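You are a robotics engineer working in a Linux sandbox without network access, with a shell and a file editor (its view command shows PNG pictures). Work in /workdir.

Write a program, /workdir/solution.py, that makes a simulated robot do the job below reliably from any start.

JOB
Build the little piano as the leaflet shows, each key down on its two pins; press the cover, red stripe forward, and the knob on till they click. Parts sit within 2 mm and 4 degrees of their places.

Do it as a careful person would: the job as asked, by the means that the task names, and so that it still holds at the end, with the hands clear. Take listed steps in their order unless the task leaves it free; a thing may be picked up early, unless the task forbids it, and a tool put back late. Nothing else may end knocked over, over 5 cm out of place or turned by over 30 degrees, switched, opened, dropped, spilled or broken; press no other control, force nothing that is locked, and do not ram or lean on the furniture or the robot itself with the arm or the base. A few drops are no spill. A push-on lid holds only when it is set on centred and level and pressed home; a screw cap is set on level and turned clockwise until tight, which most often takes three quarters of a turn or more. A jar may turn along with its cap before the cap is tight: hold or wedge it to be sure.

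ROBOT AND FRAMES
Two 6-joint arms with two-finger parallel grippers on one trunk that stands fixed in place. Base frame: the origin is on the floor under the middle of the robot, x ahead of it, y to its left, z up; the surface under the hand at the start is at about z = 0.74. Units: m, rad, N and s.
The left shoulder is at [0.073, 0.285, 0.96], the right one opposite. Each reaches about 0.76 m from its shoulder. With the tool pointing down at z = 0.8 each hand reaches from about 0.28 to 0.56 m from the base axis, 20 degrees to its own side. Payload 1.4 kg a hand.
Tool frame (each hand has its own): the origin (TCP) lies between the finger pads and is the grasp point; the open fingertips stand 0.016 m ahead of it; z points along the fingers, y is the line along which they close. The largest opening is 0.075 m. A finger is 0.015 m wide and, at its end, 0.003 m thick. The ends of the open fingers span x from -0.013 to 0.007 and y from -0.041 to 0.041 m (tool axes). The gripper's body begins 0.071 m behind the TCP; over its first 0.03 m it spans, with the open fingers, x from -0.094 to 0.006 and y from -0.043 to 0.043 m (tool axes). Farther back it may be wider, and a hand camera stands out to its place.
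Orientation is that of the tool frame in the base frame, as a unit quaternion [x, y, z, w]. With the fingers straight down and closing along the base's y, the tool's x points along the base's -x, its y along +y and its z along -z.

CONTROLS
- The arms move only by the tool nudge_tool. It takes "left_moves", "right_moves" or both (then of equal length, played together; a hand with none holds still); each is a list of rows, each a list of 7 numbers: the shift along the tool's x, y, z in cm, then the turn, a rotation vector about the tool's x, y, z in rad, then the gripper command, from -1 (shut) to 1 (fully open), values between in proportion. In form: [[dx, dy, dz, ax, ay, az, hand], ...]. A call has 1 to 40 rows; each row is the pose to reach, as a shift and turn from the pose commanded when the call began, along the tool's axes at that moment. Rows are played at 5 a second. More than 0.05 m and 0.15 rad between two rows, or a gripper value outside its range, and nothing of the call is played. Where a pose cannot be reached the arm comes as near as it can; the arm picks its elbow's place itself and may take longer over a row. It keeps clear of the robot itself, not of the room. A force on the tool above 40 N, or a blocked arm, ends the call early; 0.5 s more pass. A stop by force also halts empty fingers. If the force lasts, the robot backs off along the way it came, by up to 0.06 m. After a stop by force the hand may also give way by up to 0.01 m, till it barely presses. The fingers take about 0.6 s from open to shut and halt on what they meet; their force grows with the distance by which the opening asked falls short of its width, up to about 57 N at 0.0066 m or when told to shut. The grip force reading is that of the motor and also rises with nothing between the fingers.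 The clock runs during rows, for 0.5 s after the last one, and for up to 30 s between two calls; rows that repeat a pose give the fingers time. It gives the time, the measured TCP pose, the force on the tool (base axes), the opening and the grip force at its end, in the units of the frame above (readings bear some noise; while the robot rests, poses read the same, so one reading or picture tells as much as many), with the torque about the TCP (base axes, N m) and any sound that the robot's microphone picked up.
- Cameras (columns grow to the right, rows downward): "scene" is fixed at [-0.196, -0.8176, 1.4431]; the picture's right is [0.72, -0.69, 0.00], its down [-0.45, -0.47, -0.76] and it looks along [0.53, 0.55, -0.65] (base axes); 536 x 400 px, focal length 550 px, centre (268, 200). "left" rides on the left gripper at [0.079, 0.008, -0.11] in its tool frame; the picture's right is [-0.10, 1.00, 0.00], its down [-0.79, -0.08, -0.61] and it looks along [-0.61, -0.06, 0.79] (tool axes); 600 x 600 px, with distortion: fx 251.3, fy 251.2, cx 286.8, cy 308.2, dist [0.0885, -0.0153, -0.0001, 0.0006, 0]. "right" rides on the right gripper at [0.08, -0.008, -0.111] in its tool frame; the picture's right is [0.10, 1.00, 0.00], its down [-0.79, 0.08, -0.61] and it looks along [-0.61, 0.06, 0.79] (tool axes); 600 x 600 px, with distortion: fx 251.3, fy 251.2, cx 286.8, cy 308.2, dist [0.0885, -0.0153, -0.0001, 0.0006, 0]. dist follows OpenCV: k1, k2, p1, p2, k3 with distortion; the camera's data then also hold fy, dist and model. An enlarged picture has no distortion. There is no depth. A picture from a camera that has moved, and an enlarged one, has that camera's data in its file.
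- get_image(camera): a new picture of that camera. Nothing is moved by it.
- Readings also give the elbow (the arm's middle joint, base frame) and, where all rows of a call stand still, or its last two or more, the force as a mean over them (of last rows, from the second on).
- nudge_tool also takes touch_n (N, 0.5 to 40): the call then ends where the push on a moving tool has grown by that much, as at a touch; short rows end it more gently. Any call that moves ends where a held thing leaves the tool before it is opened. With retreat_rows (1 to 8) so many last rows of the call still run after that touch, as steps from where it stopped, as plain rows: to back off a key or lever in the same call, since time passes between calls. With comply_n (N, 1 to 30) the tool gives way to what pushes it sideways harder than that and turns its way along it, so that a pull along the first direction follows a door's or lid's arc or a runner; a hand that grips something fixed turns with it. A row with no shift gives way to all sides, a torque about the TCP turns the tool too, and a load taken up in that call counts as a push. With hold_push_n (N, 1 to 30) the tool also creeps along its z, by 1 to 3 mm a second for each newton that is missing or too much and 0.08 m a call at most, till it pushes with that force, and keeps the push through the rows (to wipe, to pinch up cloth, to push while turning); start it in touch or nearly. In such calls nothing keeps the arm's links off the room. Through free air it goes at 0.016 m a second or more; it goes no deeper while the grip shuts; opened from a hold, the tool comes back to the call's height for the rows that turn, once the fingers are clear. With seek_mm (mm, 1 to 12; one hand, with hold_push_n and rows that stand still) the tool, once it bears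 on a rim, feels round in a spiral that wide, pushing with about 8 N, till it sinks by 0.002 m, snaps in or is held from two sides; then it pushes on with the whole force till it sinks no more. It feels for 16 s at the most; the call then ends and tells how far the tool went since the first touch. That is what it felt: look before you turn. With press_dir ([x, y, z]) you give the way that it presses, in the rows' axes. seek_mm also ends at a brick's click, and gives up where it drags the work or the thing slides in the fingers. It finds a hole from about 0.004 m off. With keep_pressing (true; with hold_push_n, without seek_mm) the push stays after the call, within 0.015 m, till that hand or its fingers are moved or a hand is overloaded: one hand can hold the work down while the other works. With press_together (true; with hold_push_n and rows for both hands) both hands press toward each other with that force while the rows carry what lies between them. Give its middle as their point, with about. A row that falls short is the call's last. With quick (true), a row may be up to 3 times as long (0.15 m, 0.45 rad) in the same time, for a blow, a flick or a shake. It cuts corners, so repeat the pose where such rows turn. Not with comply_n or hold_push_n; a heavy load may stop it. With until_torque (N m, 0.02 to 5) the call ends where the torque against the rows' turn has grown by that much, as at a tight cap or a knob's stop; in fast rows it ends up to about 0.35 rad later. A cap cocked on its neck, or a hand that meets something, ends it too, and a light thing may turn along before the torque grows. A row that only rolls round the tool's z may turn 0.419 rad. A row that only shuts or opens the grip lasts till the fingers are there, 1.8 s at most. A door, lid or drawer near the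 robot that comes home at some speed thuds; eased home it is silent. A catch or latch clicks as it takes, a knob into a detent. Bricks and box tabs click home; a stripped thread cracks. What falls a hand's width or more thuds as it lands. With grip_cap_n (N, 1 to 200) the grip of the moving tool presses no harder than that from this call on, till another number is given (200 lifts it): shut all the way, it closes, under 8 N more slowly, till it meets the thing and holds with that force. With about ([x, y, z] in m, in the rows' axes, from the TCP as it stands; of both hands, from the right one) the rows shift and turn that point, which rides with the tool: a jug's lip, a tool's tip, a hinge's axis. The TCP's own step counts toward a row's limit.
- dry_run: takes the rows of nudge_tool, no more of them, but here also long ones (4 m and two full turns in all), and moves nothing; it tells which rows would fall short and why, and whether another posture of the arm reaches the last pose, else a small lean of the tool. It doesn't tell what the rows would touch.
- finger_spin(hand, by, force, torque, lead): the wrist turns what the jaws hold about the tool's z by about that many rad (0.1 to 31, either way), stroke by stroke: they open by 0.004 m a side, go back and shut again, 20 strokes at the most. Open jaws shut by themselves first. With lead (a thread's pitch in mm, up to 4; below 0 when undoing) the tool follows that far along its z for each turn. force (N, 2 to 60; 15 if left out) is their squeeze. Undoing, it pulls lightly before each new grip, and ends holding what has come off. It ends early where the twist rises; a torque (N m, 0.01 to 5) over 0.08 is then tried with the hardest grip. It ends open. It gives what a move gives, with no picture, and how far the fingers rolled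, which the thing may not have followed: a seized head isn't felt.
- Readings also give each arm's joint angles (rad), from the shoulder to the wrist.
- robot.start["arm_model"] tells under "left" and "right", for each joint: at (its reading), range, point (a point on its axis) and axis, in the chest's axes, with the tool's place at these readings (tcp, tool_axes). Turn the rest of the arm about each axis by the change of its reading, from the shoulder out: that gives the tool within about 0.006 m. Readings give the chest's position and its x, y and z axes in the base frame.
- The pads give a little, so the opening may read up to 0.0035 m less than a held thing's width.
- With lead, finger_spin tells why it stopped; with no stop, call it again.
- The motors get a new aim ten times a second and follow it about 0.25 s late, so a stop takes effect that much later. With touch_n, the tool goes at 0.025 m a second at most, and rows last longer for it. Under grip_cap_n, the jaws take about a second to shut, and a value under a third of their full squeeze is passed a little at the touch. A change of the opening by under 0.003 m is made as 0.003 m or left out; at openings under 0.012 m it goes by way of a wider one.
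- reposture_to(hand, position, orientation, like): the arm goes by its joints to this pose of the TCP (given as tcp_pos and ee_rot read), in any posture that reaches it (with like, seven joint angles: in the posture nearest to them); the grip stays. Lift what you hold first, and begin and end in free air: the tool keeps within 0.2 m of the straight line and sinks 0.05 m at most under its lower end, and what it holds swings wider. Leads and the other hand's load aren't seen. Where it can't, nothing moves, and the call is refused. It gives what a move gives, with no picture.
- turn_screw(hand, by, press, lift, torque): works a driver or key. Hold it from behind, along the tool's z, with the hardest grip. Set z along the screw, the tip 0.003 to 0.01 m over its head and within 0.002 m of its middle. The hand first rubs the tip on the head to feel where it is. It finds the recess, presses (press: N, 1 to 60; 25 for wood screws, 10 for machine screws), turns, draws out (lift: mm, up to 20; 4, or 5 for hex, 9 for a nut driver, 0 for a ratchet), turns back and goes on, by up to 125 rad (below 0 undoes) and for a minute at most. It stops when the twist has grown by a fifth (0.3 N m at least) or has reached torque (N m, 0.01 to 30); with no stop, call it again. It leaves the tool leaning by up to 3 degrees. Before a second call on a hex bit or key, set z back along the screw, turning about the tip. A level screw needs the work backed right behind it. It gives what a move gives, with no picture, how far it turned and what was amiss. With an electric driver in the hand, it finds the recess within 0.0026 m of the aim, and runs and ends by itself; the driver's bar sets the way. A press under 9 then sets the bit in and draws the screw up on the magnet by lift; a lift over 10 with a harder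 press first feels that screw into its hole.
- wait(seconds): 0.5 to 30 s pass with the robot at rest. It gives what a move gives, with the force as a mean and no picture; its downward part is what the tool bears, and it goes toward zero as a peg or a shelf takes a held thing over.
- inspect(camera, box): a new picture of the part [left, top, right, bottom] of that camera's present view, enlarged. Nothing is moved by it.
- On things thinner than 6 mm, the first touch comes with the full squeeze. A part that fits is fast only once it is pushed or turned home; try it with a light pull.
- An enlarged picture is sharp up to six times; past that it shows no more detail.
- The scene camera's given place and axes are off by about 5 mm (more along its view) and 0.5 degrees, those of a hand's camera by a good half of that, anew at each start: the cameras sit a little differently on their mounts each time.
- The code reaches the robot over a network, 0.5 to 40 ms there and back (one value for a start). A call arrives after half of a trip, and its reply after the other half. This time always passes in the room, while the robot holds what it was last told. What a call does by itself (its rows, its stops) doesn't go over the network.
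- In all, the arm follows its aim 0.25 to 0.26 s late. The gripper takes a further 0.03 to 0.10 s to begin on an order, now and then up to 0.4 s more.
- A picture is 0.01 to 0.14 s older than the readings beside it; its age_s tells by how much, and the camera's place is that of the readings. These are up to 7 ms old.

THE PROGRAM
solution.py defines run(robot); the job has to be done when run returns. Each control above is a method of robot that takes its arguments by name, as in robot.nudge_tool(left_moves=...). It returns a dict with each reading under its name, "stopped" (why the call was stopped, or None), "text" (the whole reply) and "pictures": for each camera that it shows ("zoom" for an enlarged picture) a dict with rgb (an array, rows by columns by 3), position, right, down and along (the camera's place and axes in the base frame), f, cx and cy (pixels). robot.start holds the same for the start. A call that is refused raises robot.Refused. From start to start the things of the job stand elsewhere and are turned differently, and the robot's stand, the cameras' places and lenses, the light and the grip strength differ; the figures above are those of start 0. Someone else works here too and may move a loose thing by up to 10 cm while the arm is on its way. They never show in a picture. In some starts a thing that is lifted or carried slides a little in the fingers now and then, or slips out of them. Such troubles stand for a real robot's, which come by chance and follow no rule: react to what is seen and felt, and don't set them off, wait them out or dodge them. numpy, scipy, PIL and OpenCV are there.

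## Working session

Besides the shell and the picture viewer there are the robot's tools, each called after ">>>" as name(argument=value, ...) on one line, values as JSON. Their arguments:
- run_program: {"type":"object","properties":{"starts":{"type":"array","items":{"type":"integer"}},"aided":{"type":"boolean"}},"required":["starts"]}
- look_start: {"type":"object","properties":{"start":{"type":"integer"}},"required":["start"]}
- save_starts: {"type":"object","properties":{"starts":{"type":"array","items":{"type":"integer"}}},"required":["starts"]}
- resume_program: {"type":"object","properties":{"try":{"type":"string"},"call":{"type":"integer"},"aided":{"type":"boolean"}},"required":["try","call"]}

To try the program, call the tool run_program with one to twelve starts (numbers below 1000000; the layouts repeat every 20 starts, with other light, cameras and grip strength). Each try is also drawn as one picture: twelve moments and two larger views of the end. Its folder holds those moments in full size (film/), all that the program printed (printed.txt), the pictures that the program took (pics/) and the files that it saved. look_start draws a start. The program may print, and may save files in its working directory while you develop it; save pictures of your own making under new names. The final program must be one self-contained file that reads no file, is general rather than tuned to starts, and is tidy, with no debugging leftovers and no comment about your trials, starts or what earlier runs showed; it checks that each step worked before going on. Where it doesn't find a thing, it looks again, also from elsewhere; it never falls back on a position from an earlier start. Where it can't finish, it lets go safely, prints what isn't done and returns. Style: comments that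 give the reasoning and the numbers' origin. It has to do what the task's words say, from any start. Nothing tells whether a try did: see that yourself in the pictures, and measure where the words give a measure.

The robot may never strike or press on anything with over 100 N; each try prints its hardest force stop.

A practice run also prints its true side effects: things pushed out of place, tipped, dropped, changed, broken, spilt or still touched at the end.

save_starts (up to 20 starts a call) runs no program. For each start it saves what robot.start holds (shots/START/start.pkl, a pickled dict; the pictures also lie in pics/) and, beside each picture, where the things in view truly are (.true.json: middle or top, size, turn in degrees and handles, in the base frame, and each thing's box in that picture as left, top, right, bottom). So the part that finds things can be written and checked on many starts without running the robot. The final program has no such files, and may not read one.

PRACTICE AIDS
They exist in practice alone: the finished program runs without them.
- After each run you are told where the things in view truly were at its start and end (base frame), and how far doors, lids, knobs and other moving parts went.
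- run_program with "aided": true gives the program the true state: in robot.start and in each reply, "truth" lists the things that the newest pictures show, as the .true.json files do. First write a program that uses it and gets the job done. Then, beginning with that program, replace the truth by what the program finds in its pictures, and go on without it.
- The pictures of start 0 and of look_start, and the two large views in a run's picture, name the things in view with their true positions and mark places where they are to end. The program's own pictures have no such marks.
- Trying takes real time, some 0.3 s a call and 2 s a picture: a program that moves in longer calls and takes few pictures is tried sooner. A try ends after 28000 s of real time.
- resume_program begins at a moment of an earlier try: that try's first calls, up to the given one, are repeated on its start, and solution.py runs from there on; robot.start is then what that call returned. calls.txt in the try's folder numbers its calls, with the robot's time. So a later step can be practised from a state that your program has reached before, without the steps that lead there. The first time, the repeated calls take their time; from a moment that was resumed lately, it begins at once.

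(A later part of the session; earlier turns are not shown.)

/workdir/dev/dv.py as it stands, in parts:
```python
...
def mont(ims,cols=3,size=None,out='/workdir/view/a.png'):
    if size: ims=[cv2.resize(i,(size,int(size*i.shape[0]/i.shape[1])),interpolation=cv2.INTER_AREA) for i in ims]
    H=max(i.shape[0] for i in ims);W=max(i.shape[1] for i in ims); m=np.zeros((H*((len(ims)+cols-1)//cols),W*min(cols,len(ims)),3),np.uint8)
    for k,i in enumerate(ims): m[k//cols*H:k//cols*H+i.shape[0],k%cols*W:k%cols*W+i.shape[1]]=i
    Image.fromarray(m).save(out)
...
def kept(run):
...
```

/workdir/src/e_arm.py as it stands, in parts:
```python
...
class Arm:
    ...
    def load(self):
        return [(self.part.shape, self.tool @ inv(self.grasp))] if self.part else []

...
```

```bash
cd /workdir/dev; python3 lg.py 031 | cut -c1-330; python3 - <<'E'
from dv import *
ims=[np.array(Image.open(f).convert('RGB'))[:600] for f in ('../runs/031_start26/film.png','../runs/031_start32/film.png')]
mont(ims,1)
E
```

```text
== 031_start21
cal [1.3 2.4 2.6] sssssssssstroke left 28/46 stroke right 18/18 
sharp right b0 p0 s0 c0.0 !again0.55 z0.1 !hold[89.2, 85.8, 0.2, -3.7, 6.3, -2.0, -0.0, 0.0]... G. f-0.2
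sharp right b0 p0 s0 c0.0 !closer0.57 z0.1 !hold[82.0, 79.7, 0.1, -3.0, 5.7, -1.1, -0.0, -0.1]... G. f-0.1
sharp right b0 p0 s0 c0.0 z0.5 !hold[88.6, 85.4, 0.2, -3.2, 4.9, -1.5, -0.3, -0.1]... G. f-0.5
sharp right b1 p0 s0 c0.0 z-0.8 !set down [ 308.  -394.3  744.     0.     0.     0. ]
cover right b1 p0 s0 c0.0 z0.7... G....! G![0.0, 0.2, -0.7, 7.1, 0.2, -0.4, 7.0] . P1
knob left b0 p0 s0 c0.0 z-0.6.. G.... G![0.0, -1.1, -1.0, 9.9, 0.8, 1.4, 11.5] .! P1
quiet: 10
== 031_start24
cal [1.3 2.3 2.9] ssssssssssstroke right 25/31 stroke left 3/3 stroke left 2/2 stroke left 2/2 stroke left 2/2 stroke left 2/2 
D left b0 p0 s-11 c0.9 z1.2 !PLAY left stopped in row 1 (left hand): the force on the tool passed its limit at 40 N (the readings are from after the stop); the commanded pose is n.... G. f1.0
A left b0 p20 s-6 c1.6 !closer0.19 z1.5.. G. f0.6
top C right b0 p0 s0 c0.0 z-0.3... G....! G![11.29, 1.5, -0.5, 9.3, 2.0, -0.5, 10.0] . f0.1
sharp right b0 p10 s0 c0.3 z0.4.... G. f2.6!..!. G![8.02, -0.1, 0.6, 10.3, -0.3, 0.6, 10.3] . f0.6
sharp right b0 p0 s0 c0.0 !closer0.52 z-0.2 !hold[92.2, 80.2, -0.1, -4.2, 6.1, -1.5, 0.4, 0.0].. G. f0.8
sharp right b0 p0 s0 c0.0 !closer0.58 z-4.8! z3.3!... G. f0.6
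cover right b1 p10 s-16 c2.3 z2.8! z4.3!..... G..!... G![0.0, -2.1, -2.3, 8.8, -2.1, -0.6, 10.0] . P1
quiet: 8
== 031_start26
cal [1.  1.8 2.6] sssssss
E left b0 p0 s0 c0.0 !closer0.00
E left b0 p0 s0 c0.0 !again0.00 S S
F left b0 p0 s0 c0.0 z-1.3 !bed[0.0, 0.0] !bed[2.1, 2.5] !PLAY left stopped in row 17 (left hand): the held thing left the tool; the commanded pose is now the measured one None 0.00 ['t: 313.2', "left joints  !SLIPPED [246.2 -61.6 851.9   4.9 178.3   1.5] S S S S S S S S S S S S S S S S S S S S S S S S S S S S S S S S S S S S S 
quiet: 3
== 031_start27
cal [1.1 1.5 1.5] ssssssssstroke left 12/12 
 !bed[0.0, 0.5] !bed[0.0, 1.9]
D left b0 p0 s0 c0.0 z-4.0! z2.6!...... G.! f0.7
sharp right b0 p0 s0 c0.0 !closer0.49 z-0.7.. G. f-0.0
sharp right b0 p0 s0 c0.0 !again0.59 !closer0.57 z-0.1 !hold[82.0, 86.3, 0.1, -4.5, 7.4, -2.1, 0.0, 0.3].. G.... G![13.68, 0.4, 0.6, 18.3, 0.2, 0.6, 18.2] .! f-0.1
sharp right b0 p0 s0 c0.0 !closer0.51 z-0.8.. G. f-0.5
knob left b0 p0 s0 c0.0 z0.0 !hold[61.3, 64.2, -0.2, 2.2, -0.5, 30.0, -0.4, -0.0]. !PLAY left stopped in row 12 (left hand): the arm was blocked; the commanded pose is now the measured one None 21.50 ['t: 905.6', "left joints allow a  !PLAY left stopped in row 13 (left hand): the arm was blocked; the commanded pose is now the me
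quiet: 10
== 031_start29
cal [1.  1.6 1.9] sssssssssstroke left 3/3 
E left b0 p0 s0 c0.0 z-0.4 !hold[86.3, 92.8, 0.2, 1.2, -1.7, 6.1, -0.3, 0.1].... G. f1.1
cover right b1 p0 s0 c0.0 z-0.3... G....! G![0.0, 0.8, 1.0, 8.1, 0.8, -0.2, 7.4] . P1
knob left b0 p0 s0 c0.0 z-2.9! z-0.6 !hold[51.4, 90.7, 0.2, -0.2, 0.5, 0.0, 0.2, -0.0]... G !hold[53.5, 90.8, -0.0, -0.0, 0.0, -0.0, 0.0, -0.0]. !hold[51.2, 91.8, -0.0, -0.0, 0.1, 0.3, 0.1, 0.0]. !hold[53.3, 91.3, 0.0, -0.0, 0.1, 0.2, -0.1, 0.0]..! G![0.0, -0.2, 0.3, 9.9, 0.4, 0.7, 7.8]  !hold[53.3, 90.6, -0.0, 0.0, -0.1, -0.1, 
quiet: 12
== 031_start30
cal [1.2 1.7 2.1] sssssssssstroke right 34/34 
C left b0 p0 s0 c0.0 z-1.4 !hold[90.0, 91.9, 0.3, 1.2, -2.2, 5.6, 0.5, -0.1]... G. f0.3
B right b0 p0 s0 c0.0 !again0.00 S S
sharp right b0 p10 s0 c0.3 z-0.4...... G.! f0.1
sharp right b1 p0 s0 c0.0 z0.9 !set down [ 487.8 -379.5  744.     0.     0.   150. ]
cover right b1 p10 s-11 c1.3 z0.8...... G.! P1
quiet: 12
== 031_start31
cal [1.2 1.8 2. ] ssssssssstroke right 24/37 stroke right 14/14 stroke left 3/3 stroke left 2/2 stroke left 2/2 stroke left 2/2 
E left b0 p10 s0 c0.3 z-0.5.......! G. f0.3
G left b0 p10 s0 c0.3 z-0.6.......!........... G...... G![0.0, 3.9, 1.7, 19.6, 3.7, 1.7, 18.0] ...... G![0.0, 1.0, 2.3, 19.7, 1.1, 2.3, 17.4] . f0.0
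A left b0 p20 s-6 c1.6 !closer0.41 z0.1!...... G.! f0.4
sharp right b0 p10 s0 c0.3 z-0.9.......! G. f-0.1
sharp right b0 p0 s0 c0.0 !closer0.57 z0.6 !hold[94.7, 86.0, -0.1, -2.9, 6.1, -2.0, 0.5, 0.2]..... G. f-0.5
sharp right b0 p0 s0 c0.0 z0.4 !hold[81.0, 78.3, -0.2, -2.8, 6.1, -1.7, 0.2, 0.0]... G. f0.3
cover right b0 p-10 s16 c2.3 z0.2. !hold[50.0, 63.6, -0.4, -0.2, -2.3, -0.2, 1.0, -0.1]. G !hold[50.0, 73.2, 0.2, 0.0, -0.4, -0.1, -0.6, -0.1]. P1
knob left b0 p20 s0 c1.4 z0.3 !bed[25.0, 20.4] !bed[26.6, 17.9]... G....!. G![0.0, 1.4, 0.1, 9.1, -1.0, 1.4, 9.6] .... G![0.0, 0.1, -0.1, 8.8, -0.8, 1.2, 8.1] . P1
quiet: 7
== 031_start32
cal [1.5 2.4 3.7] ssssssstroke left 6/6 
D left b0 p0 s0 c0.0 z2.1 z1.3 !bed[0.7, 3.1] !bed[0.9, 4.2] !bed[50.3, 10.3] !bed[22.4, 40.3] !PLAY left stopped in row 13 (left hand): the held thing left the tool; the commanded pose is now the measured one thud 0.00 ['t: 252.4', "left joints  !SLIPPED [ 317.3  102.7  885.6   24.8 -177.9   -0.7] S S
D left b0 p0 s0 c0.0 z0.3 !bed[2.6, 1.8] !bed[41.0, 76.2] !hold[22.9, 38.5, -1.2, 4.0, 1.5, -10.2, -0.1, 0.8] !bed[31.8, 71.7] !bed[36.6, 72.4] !PLAY left stopped in row 18 (left hand): the held thing left the tool; the commanded pose is now the measured one None 0.00 ['t: 292.2', "left joints  !SLIPPED [267.1 430.6 975.9  -0.5 
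quiet: 1
```

View /workdir/view/a.png

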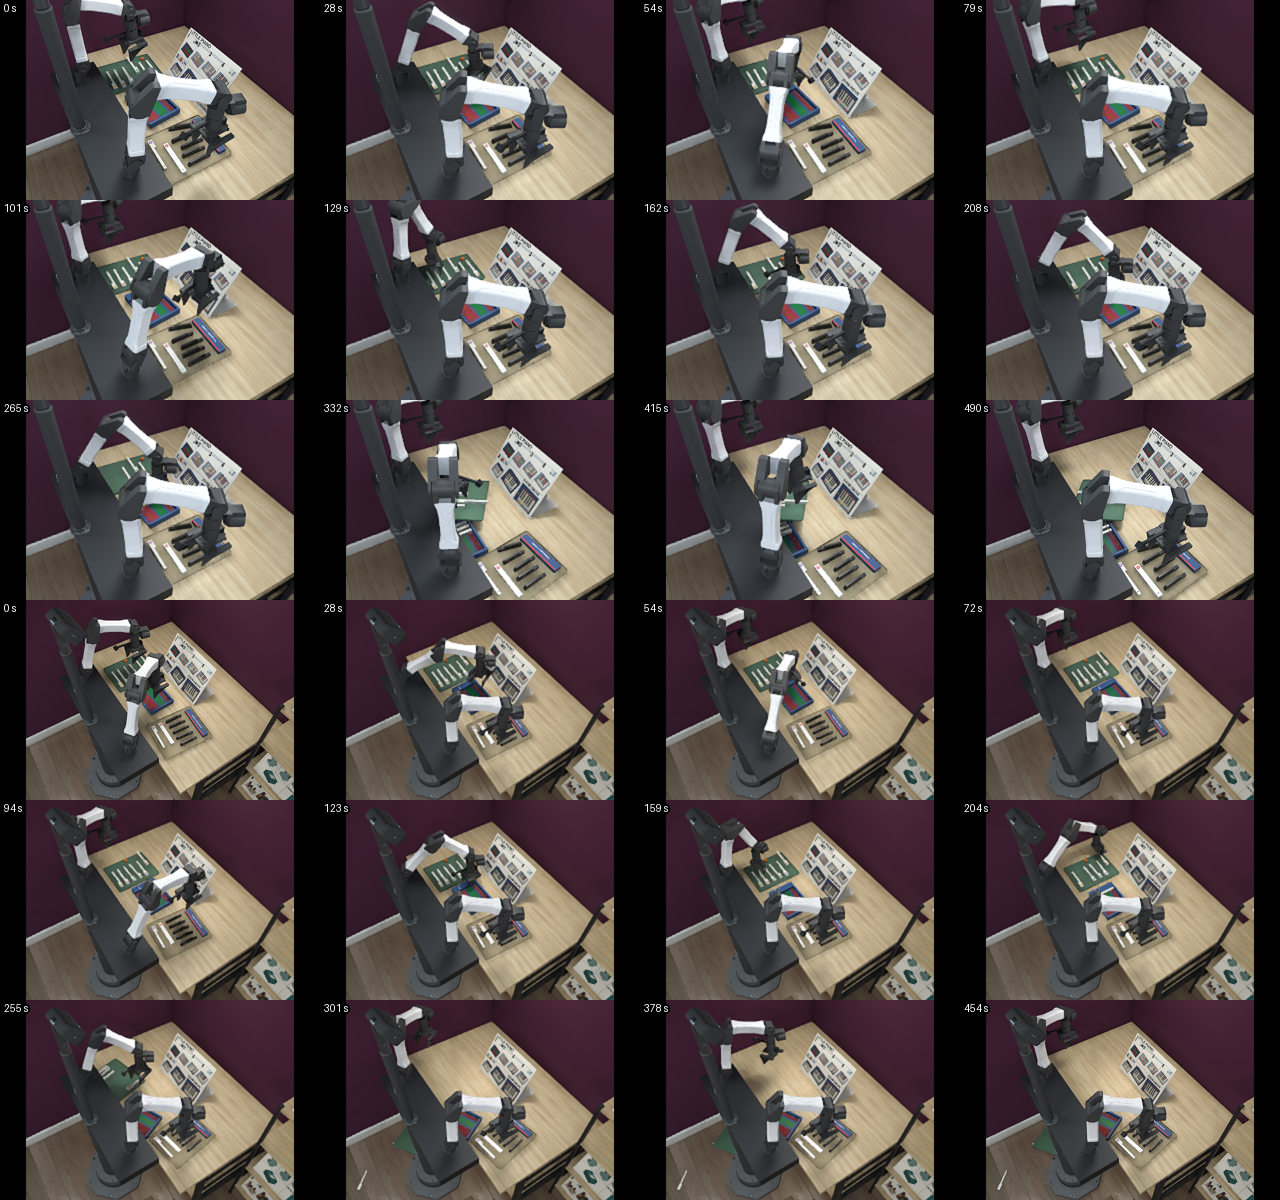

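```bash
cd /workdir/dev; cat > t40.py <<'E'
from dv import *
ims=[]
for run,name in (('031_start26','F'),('031_start32','D')):
  K=list(kept(run))
  i=next(i for i,k in enumerate(K) if k[0]=='closer' and k[3]==name)
  for k in K[i-1:i+2]: ims.append((255*(k[2][-1 if k[0]!='bed' else 0].rgb/255)**.7).astype(np.uint8))
mont(ims,3,520)
E
python3 t40.py; grep -A12 "pick F" ../runs/031_start26/log.txt | cut -c1-150;  grep -m1 -A9 "pick D" ../runs/031_start32/log.txt | cut -c1-150
```

```text
 292 pick F left back0 pitch0 slant0 cost0.0 room 18.28
 297    again 0.93 1.00 [-2.9  0.8 -2.2  0.3  0.2  0.3] 742.78
 297    land [0.1 0.3 0.3] [-1.3 -6.2 -2.7  0.5  1.9 -4.3]
 300    closer 0.93 [ 0.8 -1.7 -0.6  0.1 -0.1 -0.4]
 301    at pick [-2.1 -1.5 -1.3]
 301    width 11.30 [   0.     3.3   24.2  127.3 -127.3    0. ]
 316    bed [0. 0.] [ 4.1  0.2 -0.1  0.   0.   0.3]
 316    bed [2.1 2.5] [ 3.3 14.6  0.7 -0.   0.  -0.9]
 362 PLAY left stopped in row 17 (left hand): the held thing left the tool; the commanded pose is now the measured one None 0.00 ['t: 313.2', "left jo
 363 SLIPPED [246.2 -61.6 851.9   4.9 178.3   1.5]
 377 survey [237.6 -65.9] {}
 384 survey [237.6 -65.9] {'roll': 1.2, 'distance': 320.0}
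 393 survey [237.6 -65.9] {'roll': -1.2, 'distance': 320.0} F63/100
 245 pick D left back0 pitch0 slant0 cost0.0 room 20.00
 250    again 0.93 1.00 [ 1.3 -1.2 -1.2  1.1 -0.4  0.8] 741.14
 251    land [ 1.4 -0.3  2.7] [ 4.2 -2.2 -1.1  1.5 -4.3  7.1]
 253    closer 0.87 [ 0.4 -2.2 -0.1 -0.  -0.  -0.2]
 254    at pick [0.1 1.  2.1]
 255    at pick [1.1 1.7 1.3]
 256    width 12.30 [   0.     6.7   22.3 -127.2  127.2    0.1]
 272    bed [0.7 3.1] [ 0.2 -3.8 -2.  -0.1 -0.2  0.6]
 272    bed [0.9 4.2] [ 8.1  0.9 -2.5 -0.1 -0.2  2.9]
 316    bed [50.3 10.3] [ 1.5 -0.6  0.3  0.2 -0.2 -0.4]
```

View /workdir/view/a.png

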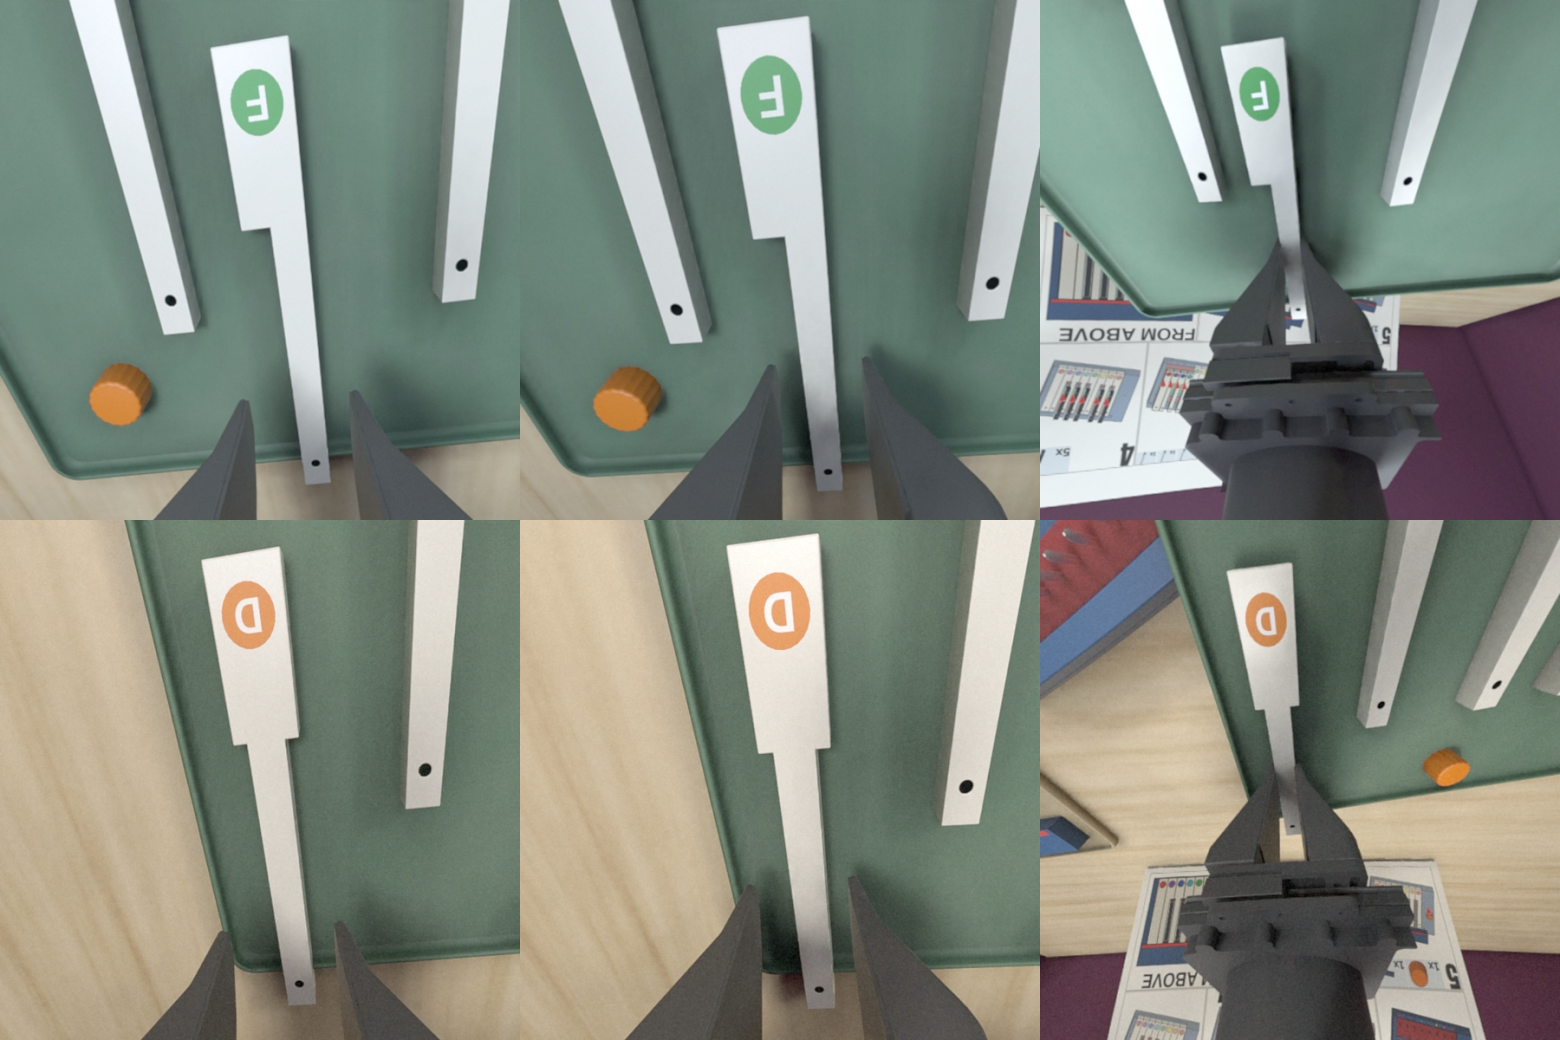

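```bash
cd /workdir; ls shots | tr '\n' ' '; python3 - <<'E'
import json,glob,numpy as np
for s in range(20):
    T={}
    for f in glob.glob('shots/%d/**/*.true.json'%s,recursive=True):
        d=json.load(open(f)); d=d if isinstance(d,list) else d.get('things',d)
        for t in d: T[(t.get('name') or t.get('what'),tuple(t['centre']))]=t
    if s==0: print([k[0] for k in T]); print(list(T.values())[1])
    print(s,[(k[0],k[1],t['yaw'],t['foot_top_z']) for k,t in T.items() if 'bed' not in k[0] and abs(t['foot_top_z'][0]-0.744)>0.0004 or round(t['foot_top_z'][1]-t['foot_top_z'][0],3) not in (.016,.028,.02,.017,.021,.046,.018,.027) and 'bed' not in k[0]])
E
```

```text
0 1 10 11 12 13 14 15 16 17 18 19 2 3 4 5 6 7 8 9 ['key bed', 'c note key', 'sharp key', 'd note key', 'sharp key', 'e note key', 'f note key', 'sharp key', 'g note key', 'sharp key', 'a note key', 'sharp key', 'b note key', 'top c note key', 'key cover', 'volume knob']
{'name': 'c note key', 'centre': [0.272, 0.136, 0.752], 'size': [0.022, 0.165, 0.016], 'yaw': 0.0, 'tilt': 0, 'foot_top_z': [0.744, 0.76], 'box': [316, 155, 474, 200]}
0 []
1 []
2 []
3 []
4 []
5 []
6 [('f note key', (0.394, 0.427, 0.753), -3.0, [0.745, 0.761])]
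7 []
8 []
9 []
10 []
11 [('green key tray', (0.503, 0.259, 0.746), -88.0, [0.74, 0.752])]
12 [('d note key', (0.533, 0.377, 0.753), 0.0, [0.745, 0.761])]
13 []
14 []
15 []
16 []
17 []
18 []
19 []
```

```bash
cd /workdir; wc -l src/*.py; cat build.sh; ls runs | tail -20; df -h /workdir | tail -1
```

```text
   79 src/a_geom.py
   35 src/b_pic.py
  288 src/c_fit.py
  122 src/d_things.py
  233 src/e_arm.py
  195 src/f_look.py
  186 src/g_bench.py
  163 src/h_plan.py
  404 src/i_work.py
   14 src/j_run.py
   22 src/y_dev.py
   21 src/z_run.py
 1762 total
#!/bin/bash
# build.sh [LAST [RUN CALL]]
cd /workdir; cat src/*.py > dev/piano.py; cp dev/piano.py solution.py
[ -n "$1" ] && echo "LAST = $1" >> solution.py
[ -n "$2" ] && python3 -c "import glob;print('STATE =',open(glob.glob('runs/$2*/state_$3.pkl')[0],'rb').read())" >> solution.py
python3 -m py_compile solution.py
024_start8
025_start8
026_start28
027_start28
028_start20
028_start21
028_start22
028_start24
028_start25
028_start43
029_start21
030_start21
031_start21
031_start24
031_start26
031_start27
031_start29
031_start30
031_start31
031_start32
/dev/vda        252G  5.8G   76G   8% /
```

```bash
cd /workdir; cat src/a_geom.py src/b_pic.py src/d_things.py
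```

```text
import math
from contextlib import suppress
from itertools import product, takewhile

import cv2
import numpy as np
from scipy.optimize import least_squares
from scipy.spatial import ConvexHull, cKDTree
from scipy.spatial.transform import Rotation

# ----------------------------------------------------------------------------------------
# Poses: 4 x 4 matrices, millimetres and radians
# ----------------------------------------------------------------------------------------

DEG = math.pi / 180


def pose(rotation=np.eye(3), position=(0, 0, 0)):
    T = np.eye(4)
    T[:3, :3], T[:3, 3] = rotation, position
    return T


def shift(x=0., y=0., z=0.):
    return pose(position=(x, y, z))


def turn(x=0., y=0., z=0.):
    return pose(cv2.Rodrigues(np.array([x, y, z], float))[0])


def twist(v):
    """The pose for a shift v[:3] and a rotation vector v[3:]."""
    return shift(*v[:3]) @ turn(*v[3:])


def untwist(T):
    return np.r_[T[:3, 3], Rotation.from_matrix(T[:3, :3]).as_rotvec()]


def inv(T):
    return pose(T[:3, :3].T, -T[:3, :3].T @ T[:3, 3])


def apply(T, points):
    return np.asarray(points, float) @ T[:3, :3].T + T[:3, 3]


def unit(v):
    v = np.asarray(v, float)
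    return v / np.maximum(np.linalg.norm(v, axis=-1, keepdims=True), 1e-12)


def flat(x, y, z, yaw):
    return shift(x, y, z) @ turn(z=yaw)


def yaw_of(T):
    return math.atan2(T[1, 0] - T[0, 1], T[0, 0] + T[1, 1])


def tilt_of(T):
    return math.acos(min(1., max(-1., T[2, 2])))


def wrap(angle):
    return (angle + math.pi) % (2 * math.pi) - math.pi


def blend(A, B, t):
    return A @ twist(t * untwist(inv(A) @ B))


import time, pickle  #D
KEPT, CLOCK = [], time.time()  #D
np.set_printoptions(precision=1, suppress=True, linewidth=200)  #D
def log(*a): open('log.txt', 'a').write('%4d ' % (time.time() - CLOCK) + ' '.join('%.2f' % x if isinstance(x, float) else str(x) for x in a) + '\n')  #D
def keep(tag, view, pictures, *a): KEPT.append((tag, view.camera, view.arm.mount, view.arm.width, [{**p.__dict__, 'rgb': cv2.imencode('.jpg', p.rgb.astype(np.uint8), [1, 97, cv2.IMWRITE_JPEG_SAMPLING_FACTOR, cv2.IMWRITE_JPEG_SAMPLING_FACTOR_444])[1]} for p in pictures], *a))  #D
def brief(T): v = untwist(T); return np.r_[v[:3], np.degrees(v[3:])]  #D
# ----------------------------------------------------------------------------------------
# Pictures
# ----------------------------------------------------------------------------------------

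class Picture:
    """One picture with its lens. Points are given in the camera's frame."""

    def __init__(self, data):
        self.rgb = np.ascontiguousarray(data["rgb"][..., :3]).astype(np.float32)
        self.size = np.array(self.rgb.shape[1::-1])
        self.focal = np.array([data["f"], data.get("fy", data["f"])])
        self.centre = np.array([data["cx"], data["cy"]]) - 0.5    # pixels count from their middles
        self.dist = data.get("dist")
        self.scale = max(1., data["f"] / 251)       # its enlargement

    def pixels(self, points):
        depth = np.maximum(points[..., 2], 1e-3)
        x, y = np.clip(points[..., 0] / depth, -2, 2), np.clip(points[..., 1] / depth, -2, 2)
        if self.dist is not None:
            k1, k2, p1, p2, k3 = self.dist
            r2 = np.minimum(x * x + y * y, 4)
            k = 1 + r2 * (k1 + r2 * (k2 + r2 * k3))
            x, y = (x * k + 2 * p1 * x * y + p2 * (r2 + 2 * x * x),
                    y * k + p1 * (r2 + 2 * y * y) + 2 * p2 * x * y)
        return np.stack([x, y], -1) * self.focal + self.centre

    def inside(self, pixels, margin):
        return ((pixels > margin) & (pixels < self.size - 1 - margin)).all(-1)

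    def colours(self, pixels):
        pixels = pixels.astype(np.float32)
        return cv2.remap(self.rgb, pixels[..., 0], pixels[..., 1], cv2.INTER_LINEAR,
                         borderMode=cv2.BORDER_REPLICATE)


# ----------------------------------------------------------------------------------------
# The things. Their measures were taken from close-ups with the hand cameras.
# ----------------------------------------------------------------------------------------

LEVEL = 744.                # the trays' floors and the bed on its feet are 4 mm above the table


def bed_shape():
    """The origin lies on its underside, below the middle of the key row; y points to the rear."""
    bed = Shape(4.)
    for block in ((-139.8, -95, -90.8, 92, 0, 35), (95, 107.8, -90.8, 92, 0, 35),       # cheeks
                  (-131, 103, 80, 92, 0, 35), (-131, 103, -90.8, 87, 0, 14)):           # back wall, floor
        bed.add(box(*(np.array(block) + [2, -2] * 3)), BLUE, rounded=2.)
    bed.add(box(-94, 94, -76, -18, 13, 15.3), FELT, edges="top")
    bed.add(box(-94, 94, 52, 75, 13, 15.3), FELT, edges="top")
    bed.add(box(-94, 94, -8, 40, 13, 14.5), BOARD, edges="top")
    for k in range(8):
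        bed.add(drum((k - 3.5) * 23.5, -83, 4, 13, 14.1, 8), NOTE + k % 7, edges="top")
    return bed


def finger_shape(side):
    """A finger with its pad at y = 0; side is 1 or -1. Levels: z, far x, pad's y, back's y."""
    levels = [np.array([(x, side * y, z) for x in (far, 6) for y in (pad, back)])
              for z, far, pad, back in ((16, -4.4, 0, 2.8), (8.7, -11.7, 0, 4.2), (-10.8, -28.3, 0.6, 7.6),
                                        (-40, -49.6, 2, 19.8), (-60, -62, 2, 28))]
    finger = Shape(1.)
    for i in range(4):
        finger.add(np.vstack(levels[i:i + 2]), GRIPPER, edges="all" if i < 3 else "none")
    return finger


FINGERS = finger_shape(1), finger_shape(-1)
PALM = (Shape(1.).add(box(-94, 7, -66, 66, -85, -59), GRIPPER, edges="none")
        .add(box(-94, 13, -45, 45, -200, -85), GRIPPER, edges="none"))


def gripper(opening):
    return [(FINGERS[0], shift(y=opening / 2)), (FINGERS[1], shift(y=-opening / 2)), (PALM, np.eye(4))]


PITCH = 23.5                # of the white keys. C to E share their rear width by fifths, F to B by sevenths.
HEAD_X = (np.arange(8) - 3.5) * PITCH
FIFTH, SEVENTH = 3 * PITCH / 5, 4 * PITCH / 7
TAIL_X = np.r_[-4 * PITCH + FIFTH * np.array([0.5, 2.5, 4.5]),
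               -PITCH + SEVENTH * np.array([0.5, 2.5, 4.5, 6.5]), HEAD_X[7]]
TAIL_WIDTH = np.array([FIFTH] * 3 + [SEVENTH] * 4 + [PITCH])
SHARP_X = np.r_[-4 * PITCH + FIFTH * np.array([1.5, 3.5]), -PITCH + SEVENTH * np.array([1.5, 3.5, 5.5])]


KEY_LEVEL, KEY_HEIGHT, CHEEK_TOP = 15.3, 16., 35.       # the keys rest on felt
REAR_PIN, FRONT_PIN, SHARP_PIN = 64., -60., -26.        # the pins' y
LABEL_Y = -74.2
REAR_TIP, FRONT_TIP, PEG_TIP, SHAFT_TIP = 36., 26.7, 44., 46.


class Part:
    """A kind of loose part. Its frame has the origin on its underside, and y toward the rear.

    holes: x and y of each hole, and how far its pin stands above the part's seat.
    hold: the point between the fingertips when it is gripped; width: its width there.
    beside: the top of what lies under the fingers at its seat, in the bed's frame.
    """

    def __init__(self, name, shape, holes, hold, width, beside):
        self.name, self.shape, self.hold, self.width, self.beside = name, shape, np.array(hold, float), width, beside
        self.holes, self.pins = np.array(holes) * [1, 1, 0], np.array(holes)[:, 2]
        self.body = [(shape, np.eye(4))]
        self.low, self.high = shape.corners.min(0), shape.corners.max(0)
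        self.middle, self.size = (self.low + self.high) / 2, self.high - self.low
        self.round = len(holes) == 1
        self.long_axis = np.eye(3)[0 if self.size[0] > 100 else 1]
        self.outline = np.array([(x, y, 0) for x in np.linspace(self.low[0], self.high[0], 2 + int(self.size[0] / 15))
                                 for y in np.linspace(self.low[1], self.high[1], 2 + int(self.size[1] / 15))])


def white_key(k, name):
    """The origin lies on the tail's middle line. Neighbours are 1.1 mm apart."""
    head, tail, x = (PITCH - 1.1) / 2, (TAIL_WIDTH[k] - 1.1) / 2, HEAD_X[k] - TAIL_X[k]
    top = KEY_HEIGHT
    shape = Shape(2.5).add(box(x - head, x + head, -88, -40.3, 0, top), WHITE)
    shape.add(box(-tail, tail, -41, 77, 0, top), WHITE)
    shape.add(drum(x, LABEL_Y, 8, top - 1, top + 0.05, 16), NOTE + k % 7, edges="top")
    shape.add(drum(0, REAR_PIN, 2.15, top - 1, top + 0.05, 8), BLACK, edges="top")
    holes = [(0, REAR_PIN, REAR_TIP - KEY_LEVEL), (x, FRONT_PIN, FRONT_TIP - KEY_LEVEL)]
    # C, F and top C go in beside a cheek or a tail, which leaves no room for a finger: they are
    # held near the top, so that the pins have hold of them before they are let go.
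    beside = {0: CHEEK_TOP, 3: KEY_LEVEL + top, 7: CHEEK_TOP}.get(k, KEY_LEVEL)
    return Part(name, shape, holes, (0, 5, 9.5 if beside > KEY_LEVEL else 5), 2 * tail, beside)


def sharp_key():
    cap = np.vstack([box(-6, 6, -38.9, 46.8, 16, 16)[::2], box(-4.65, 4.65, -33.6, 46.8, 27.6, 27.6)[::2]])
    shape = Shape(2.).add(box(-6.1, 6.1, -39, 76.8, 0, KEY_HEIGHT), GLOSS).add(cap, CAP)
    shape.add(drum(0, REAR_PIN, 2.3, KEY_HEIGHT - 1, KEY_HEIGHT + 0.05, 20), BLACK, edges="top")
    holes = [(0, REAR_PIN, REAR_TIP - KEY_LEVEL), (0, SHARP_PIN, FRONT_TIP - KEY_LEVEL)]
    return Part("sharp", shape, holes, (0, 14, 10), 12., KEY_LEVEL + KEY_HEIGHT)


def key_cover():
    shape = Shape(3.).add(box(-108.5, 108.5, -19.7, 19.7, 0, 20.3), BLUE)
    shape.add(box(-104.8, 104.8, -19.3, -13.3, 19, 20.35), STRIPE, edges="top")
    holes = [(x, 0, PEG_TIP - CHEEK_TOP) for x in (-101.5, 101.5)]
    return Part("cover", shape, holes, (0, 0, 10), 40., KEY_LEVEL + 27.5)


def volume_knob():
    rings = np.vstack([drum(0, 0, 11.75, 0, 0, 20)[::2], drum(0, 0, 11., 16.9, 16.9, 20)[::2]])
    return Part("knob", Shape(1.5).add(rings, ORANGE), [(0, 0, SHAFT_TIP - CHEEK_TOP)], (0, 0, 6), 22.5, CHEEK_TOP)


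BED, BED_MIDDLE = bed_shape(), np.array([-16., 0, 0])
BED_OUTLINE = np.array([(x, y, 0) for x in np.linspace(-140, 108, 18) for y in np.linspace(-91, 92, 14)])
WHITES = [white_key(k, name) for k, name in enumerate(["C", "D", "E", "F", "G", "A", "B", "top C"])]
SHARP, COVER, KNOB = sharp_key(), key_cover(), volume_knob()
SHARP_PROFILE = np.array([(0, -39, 0), (0, -39, 16), (0, -33.6, 27.6), (0, 46.8, 27.6), (0, 76.8, 16)])
# The leaflet's order: each part with its seat in the bed's frame.
STEPS = ([(key, shift(x, 0, KEY_LEVEL)) for key, x in zip(WHITES, TAIL_X)]
         + [(SHARP, shift(x, 0, KEY_LEVEL)) for x in SHARP_X]
         + [(COVER, shift(0, 72, CHEEK_TOP)), (KNOB, shift(-117.6, -18, CHEEK_TOP))])
```

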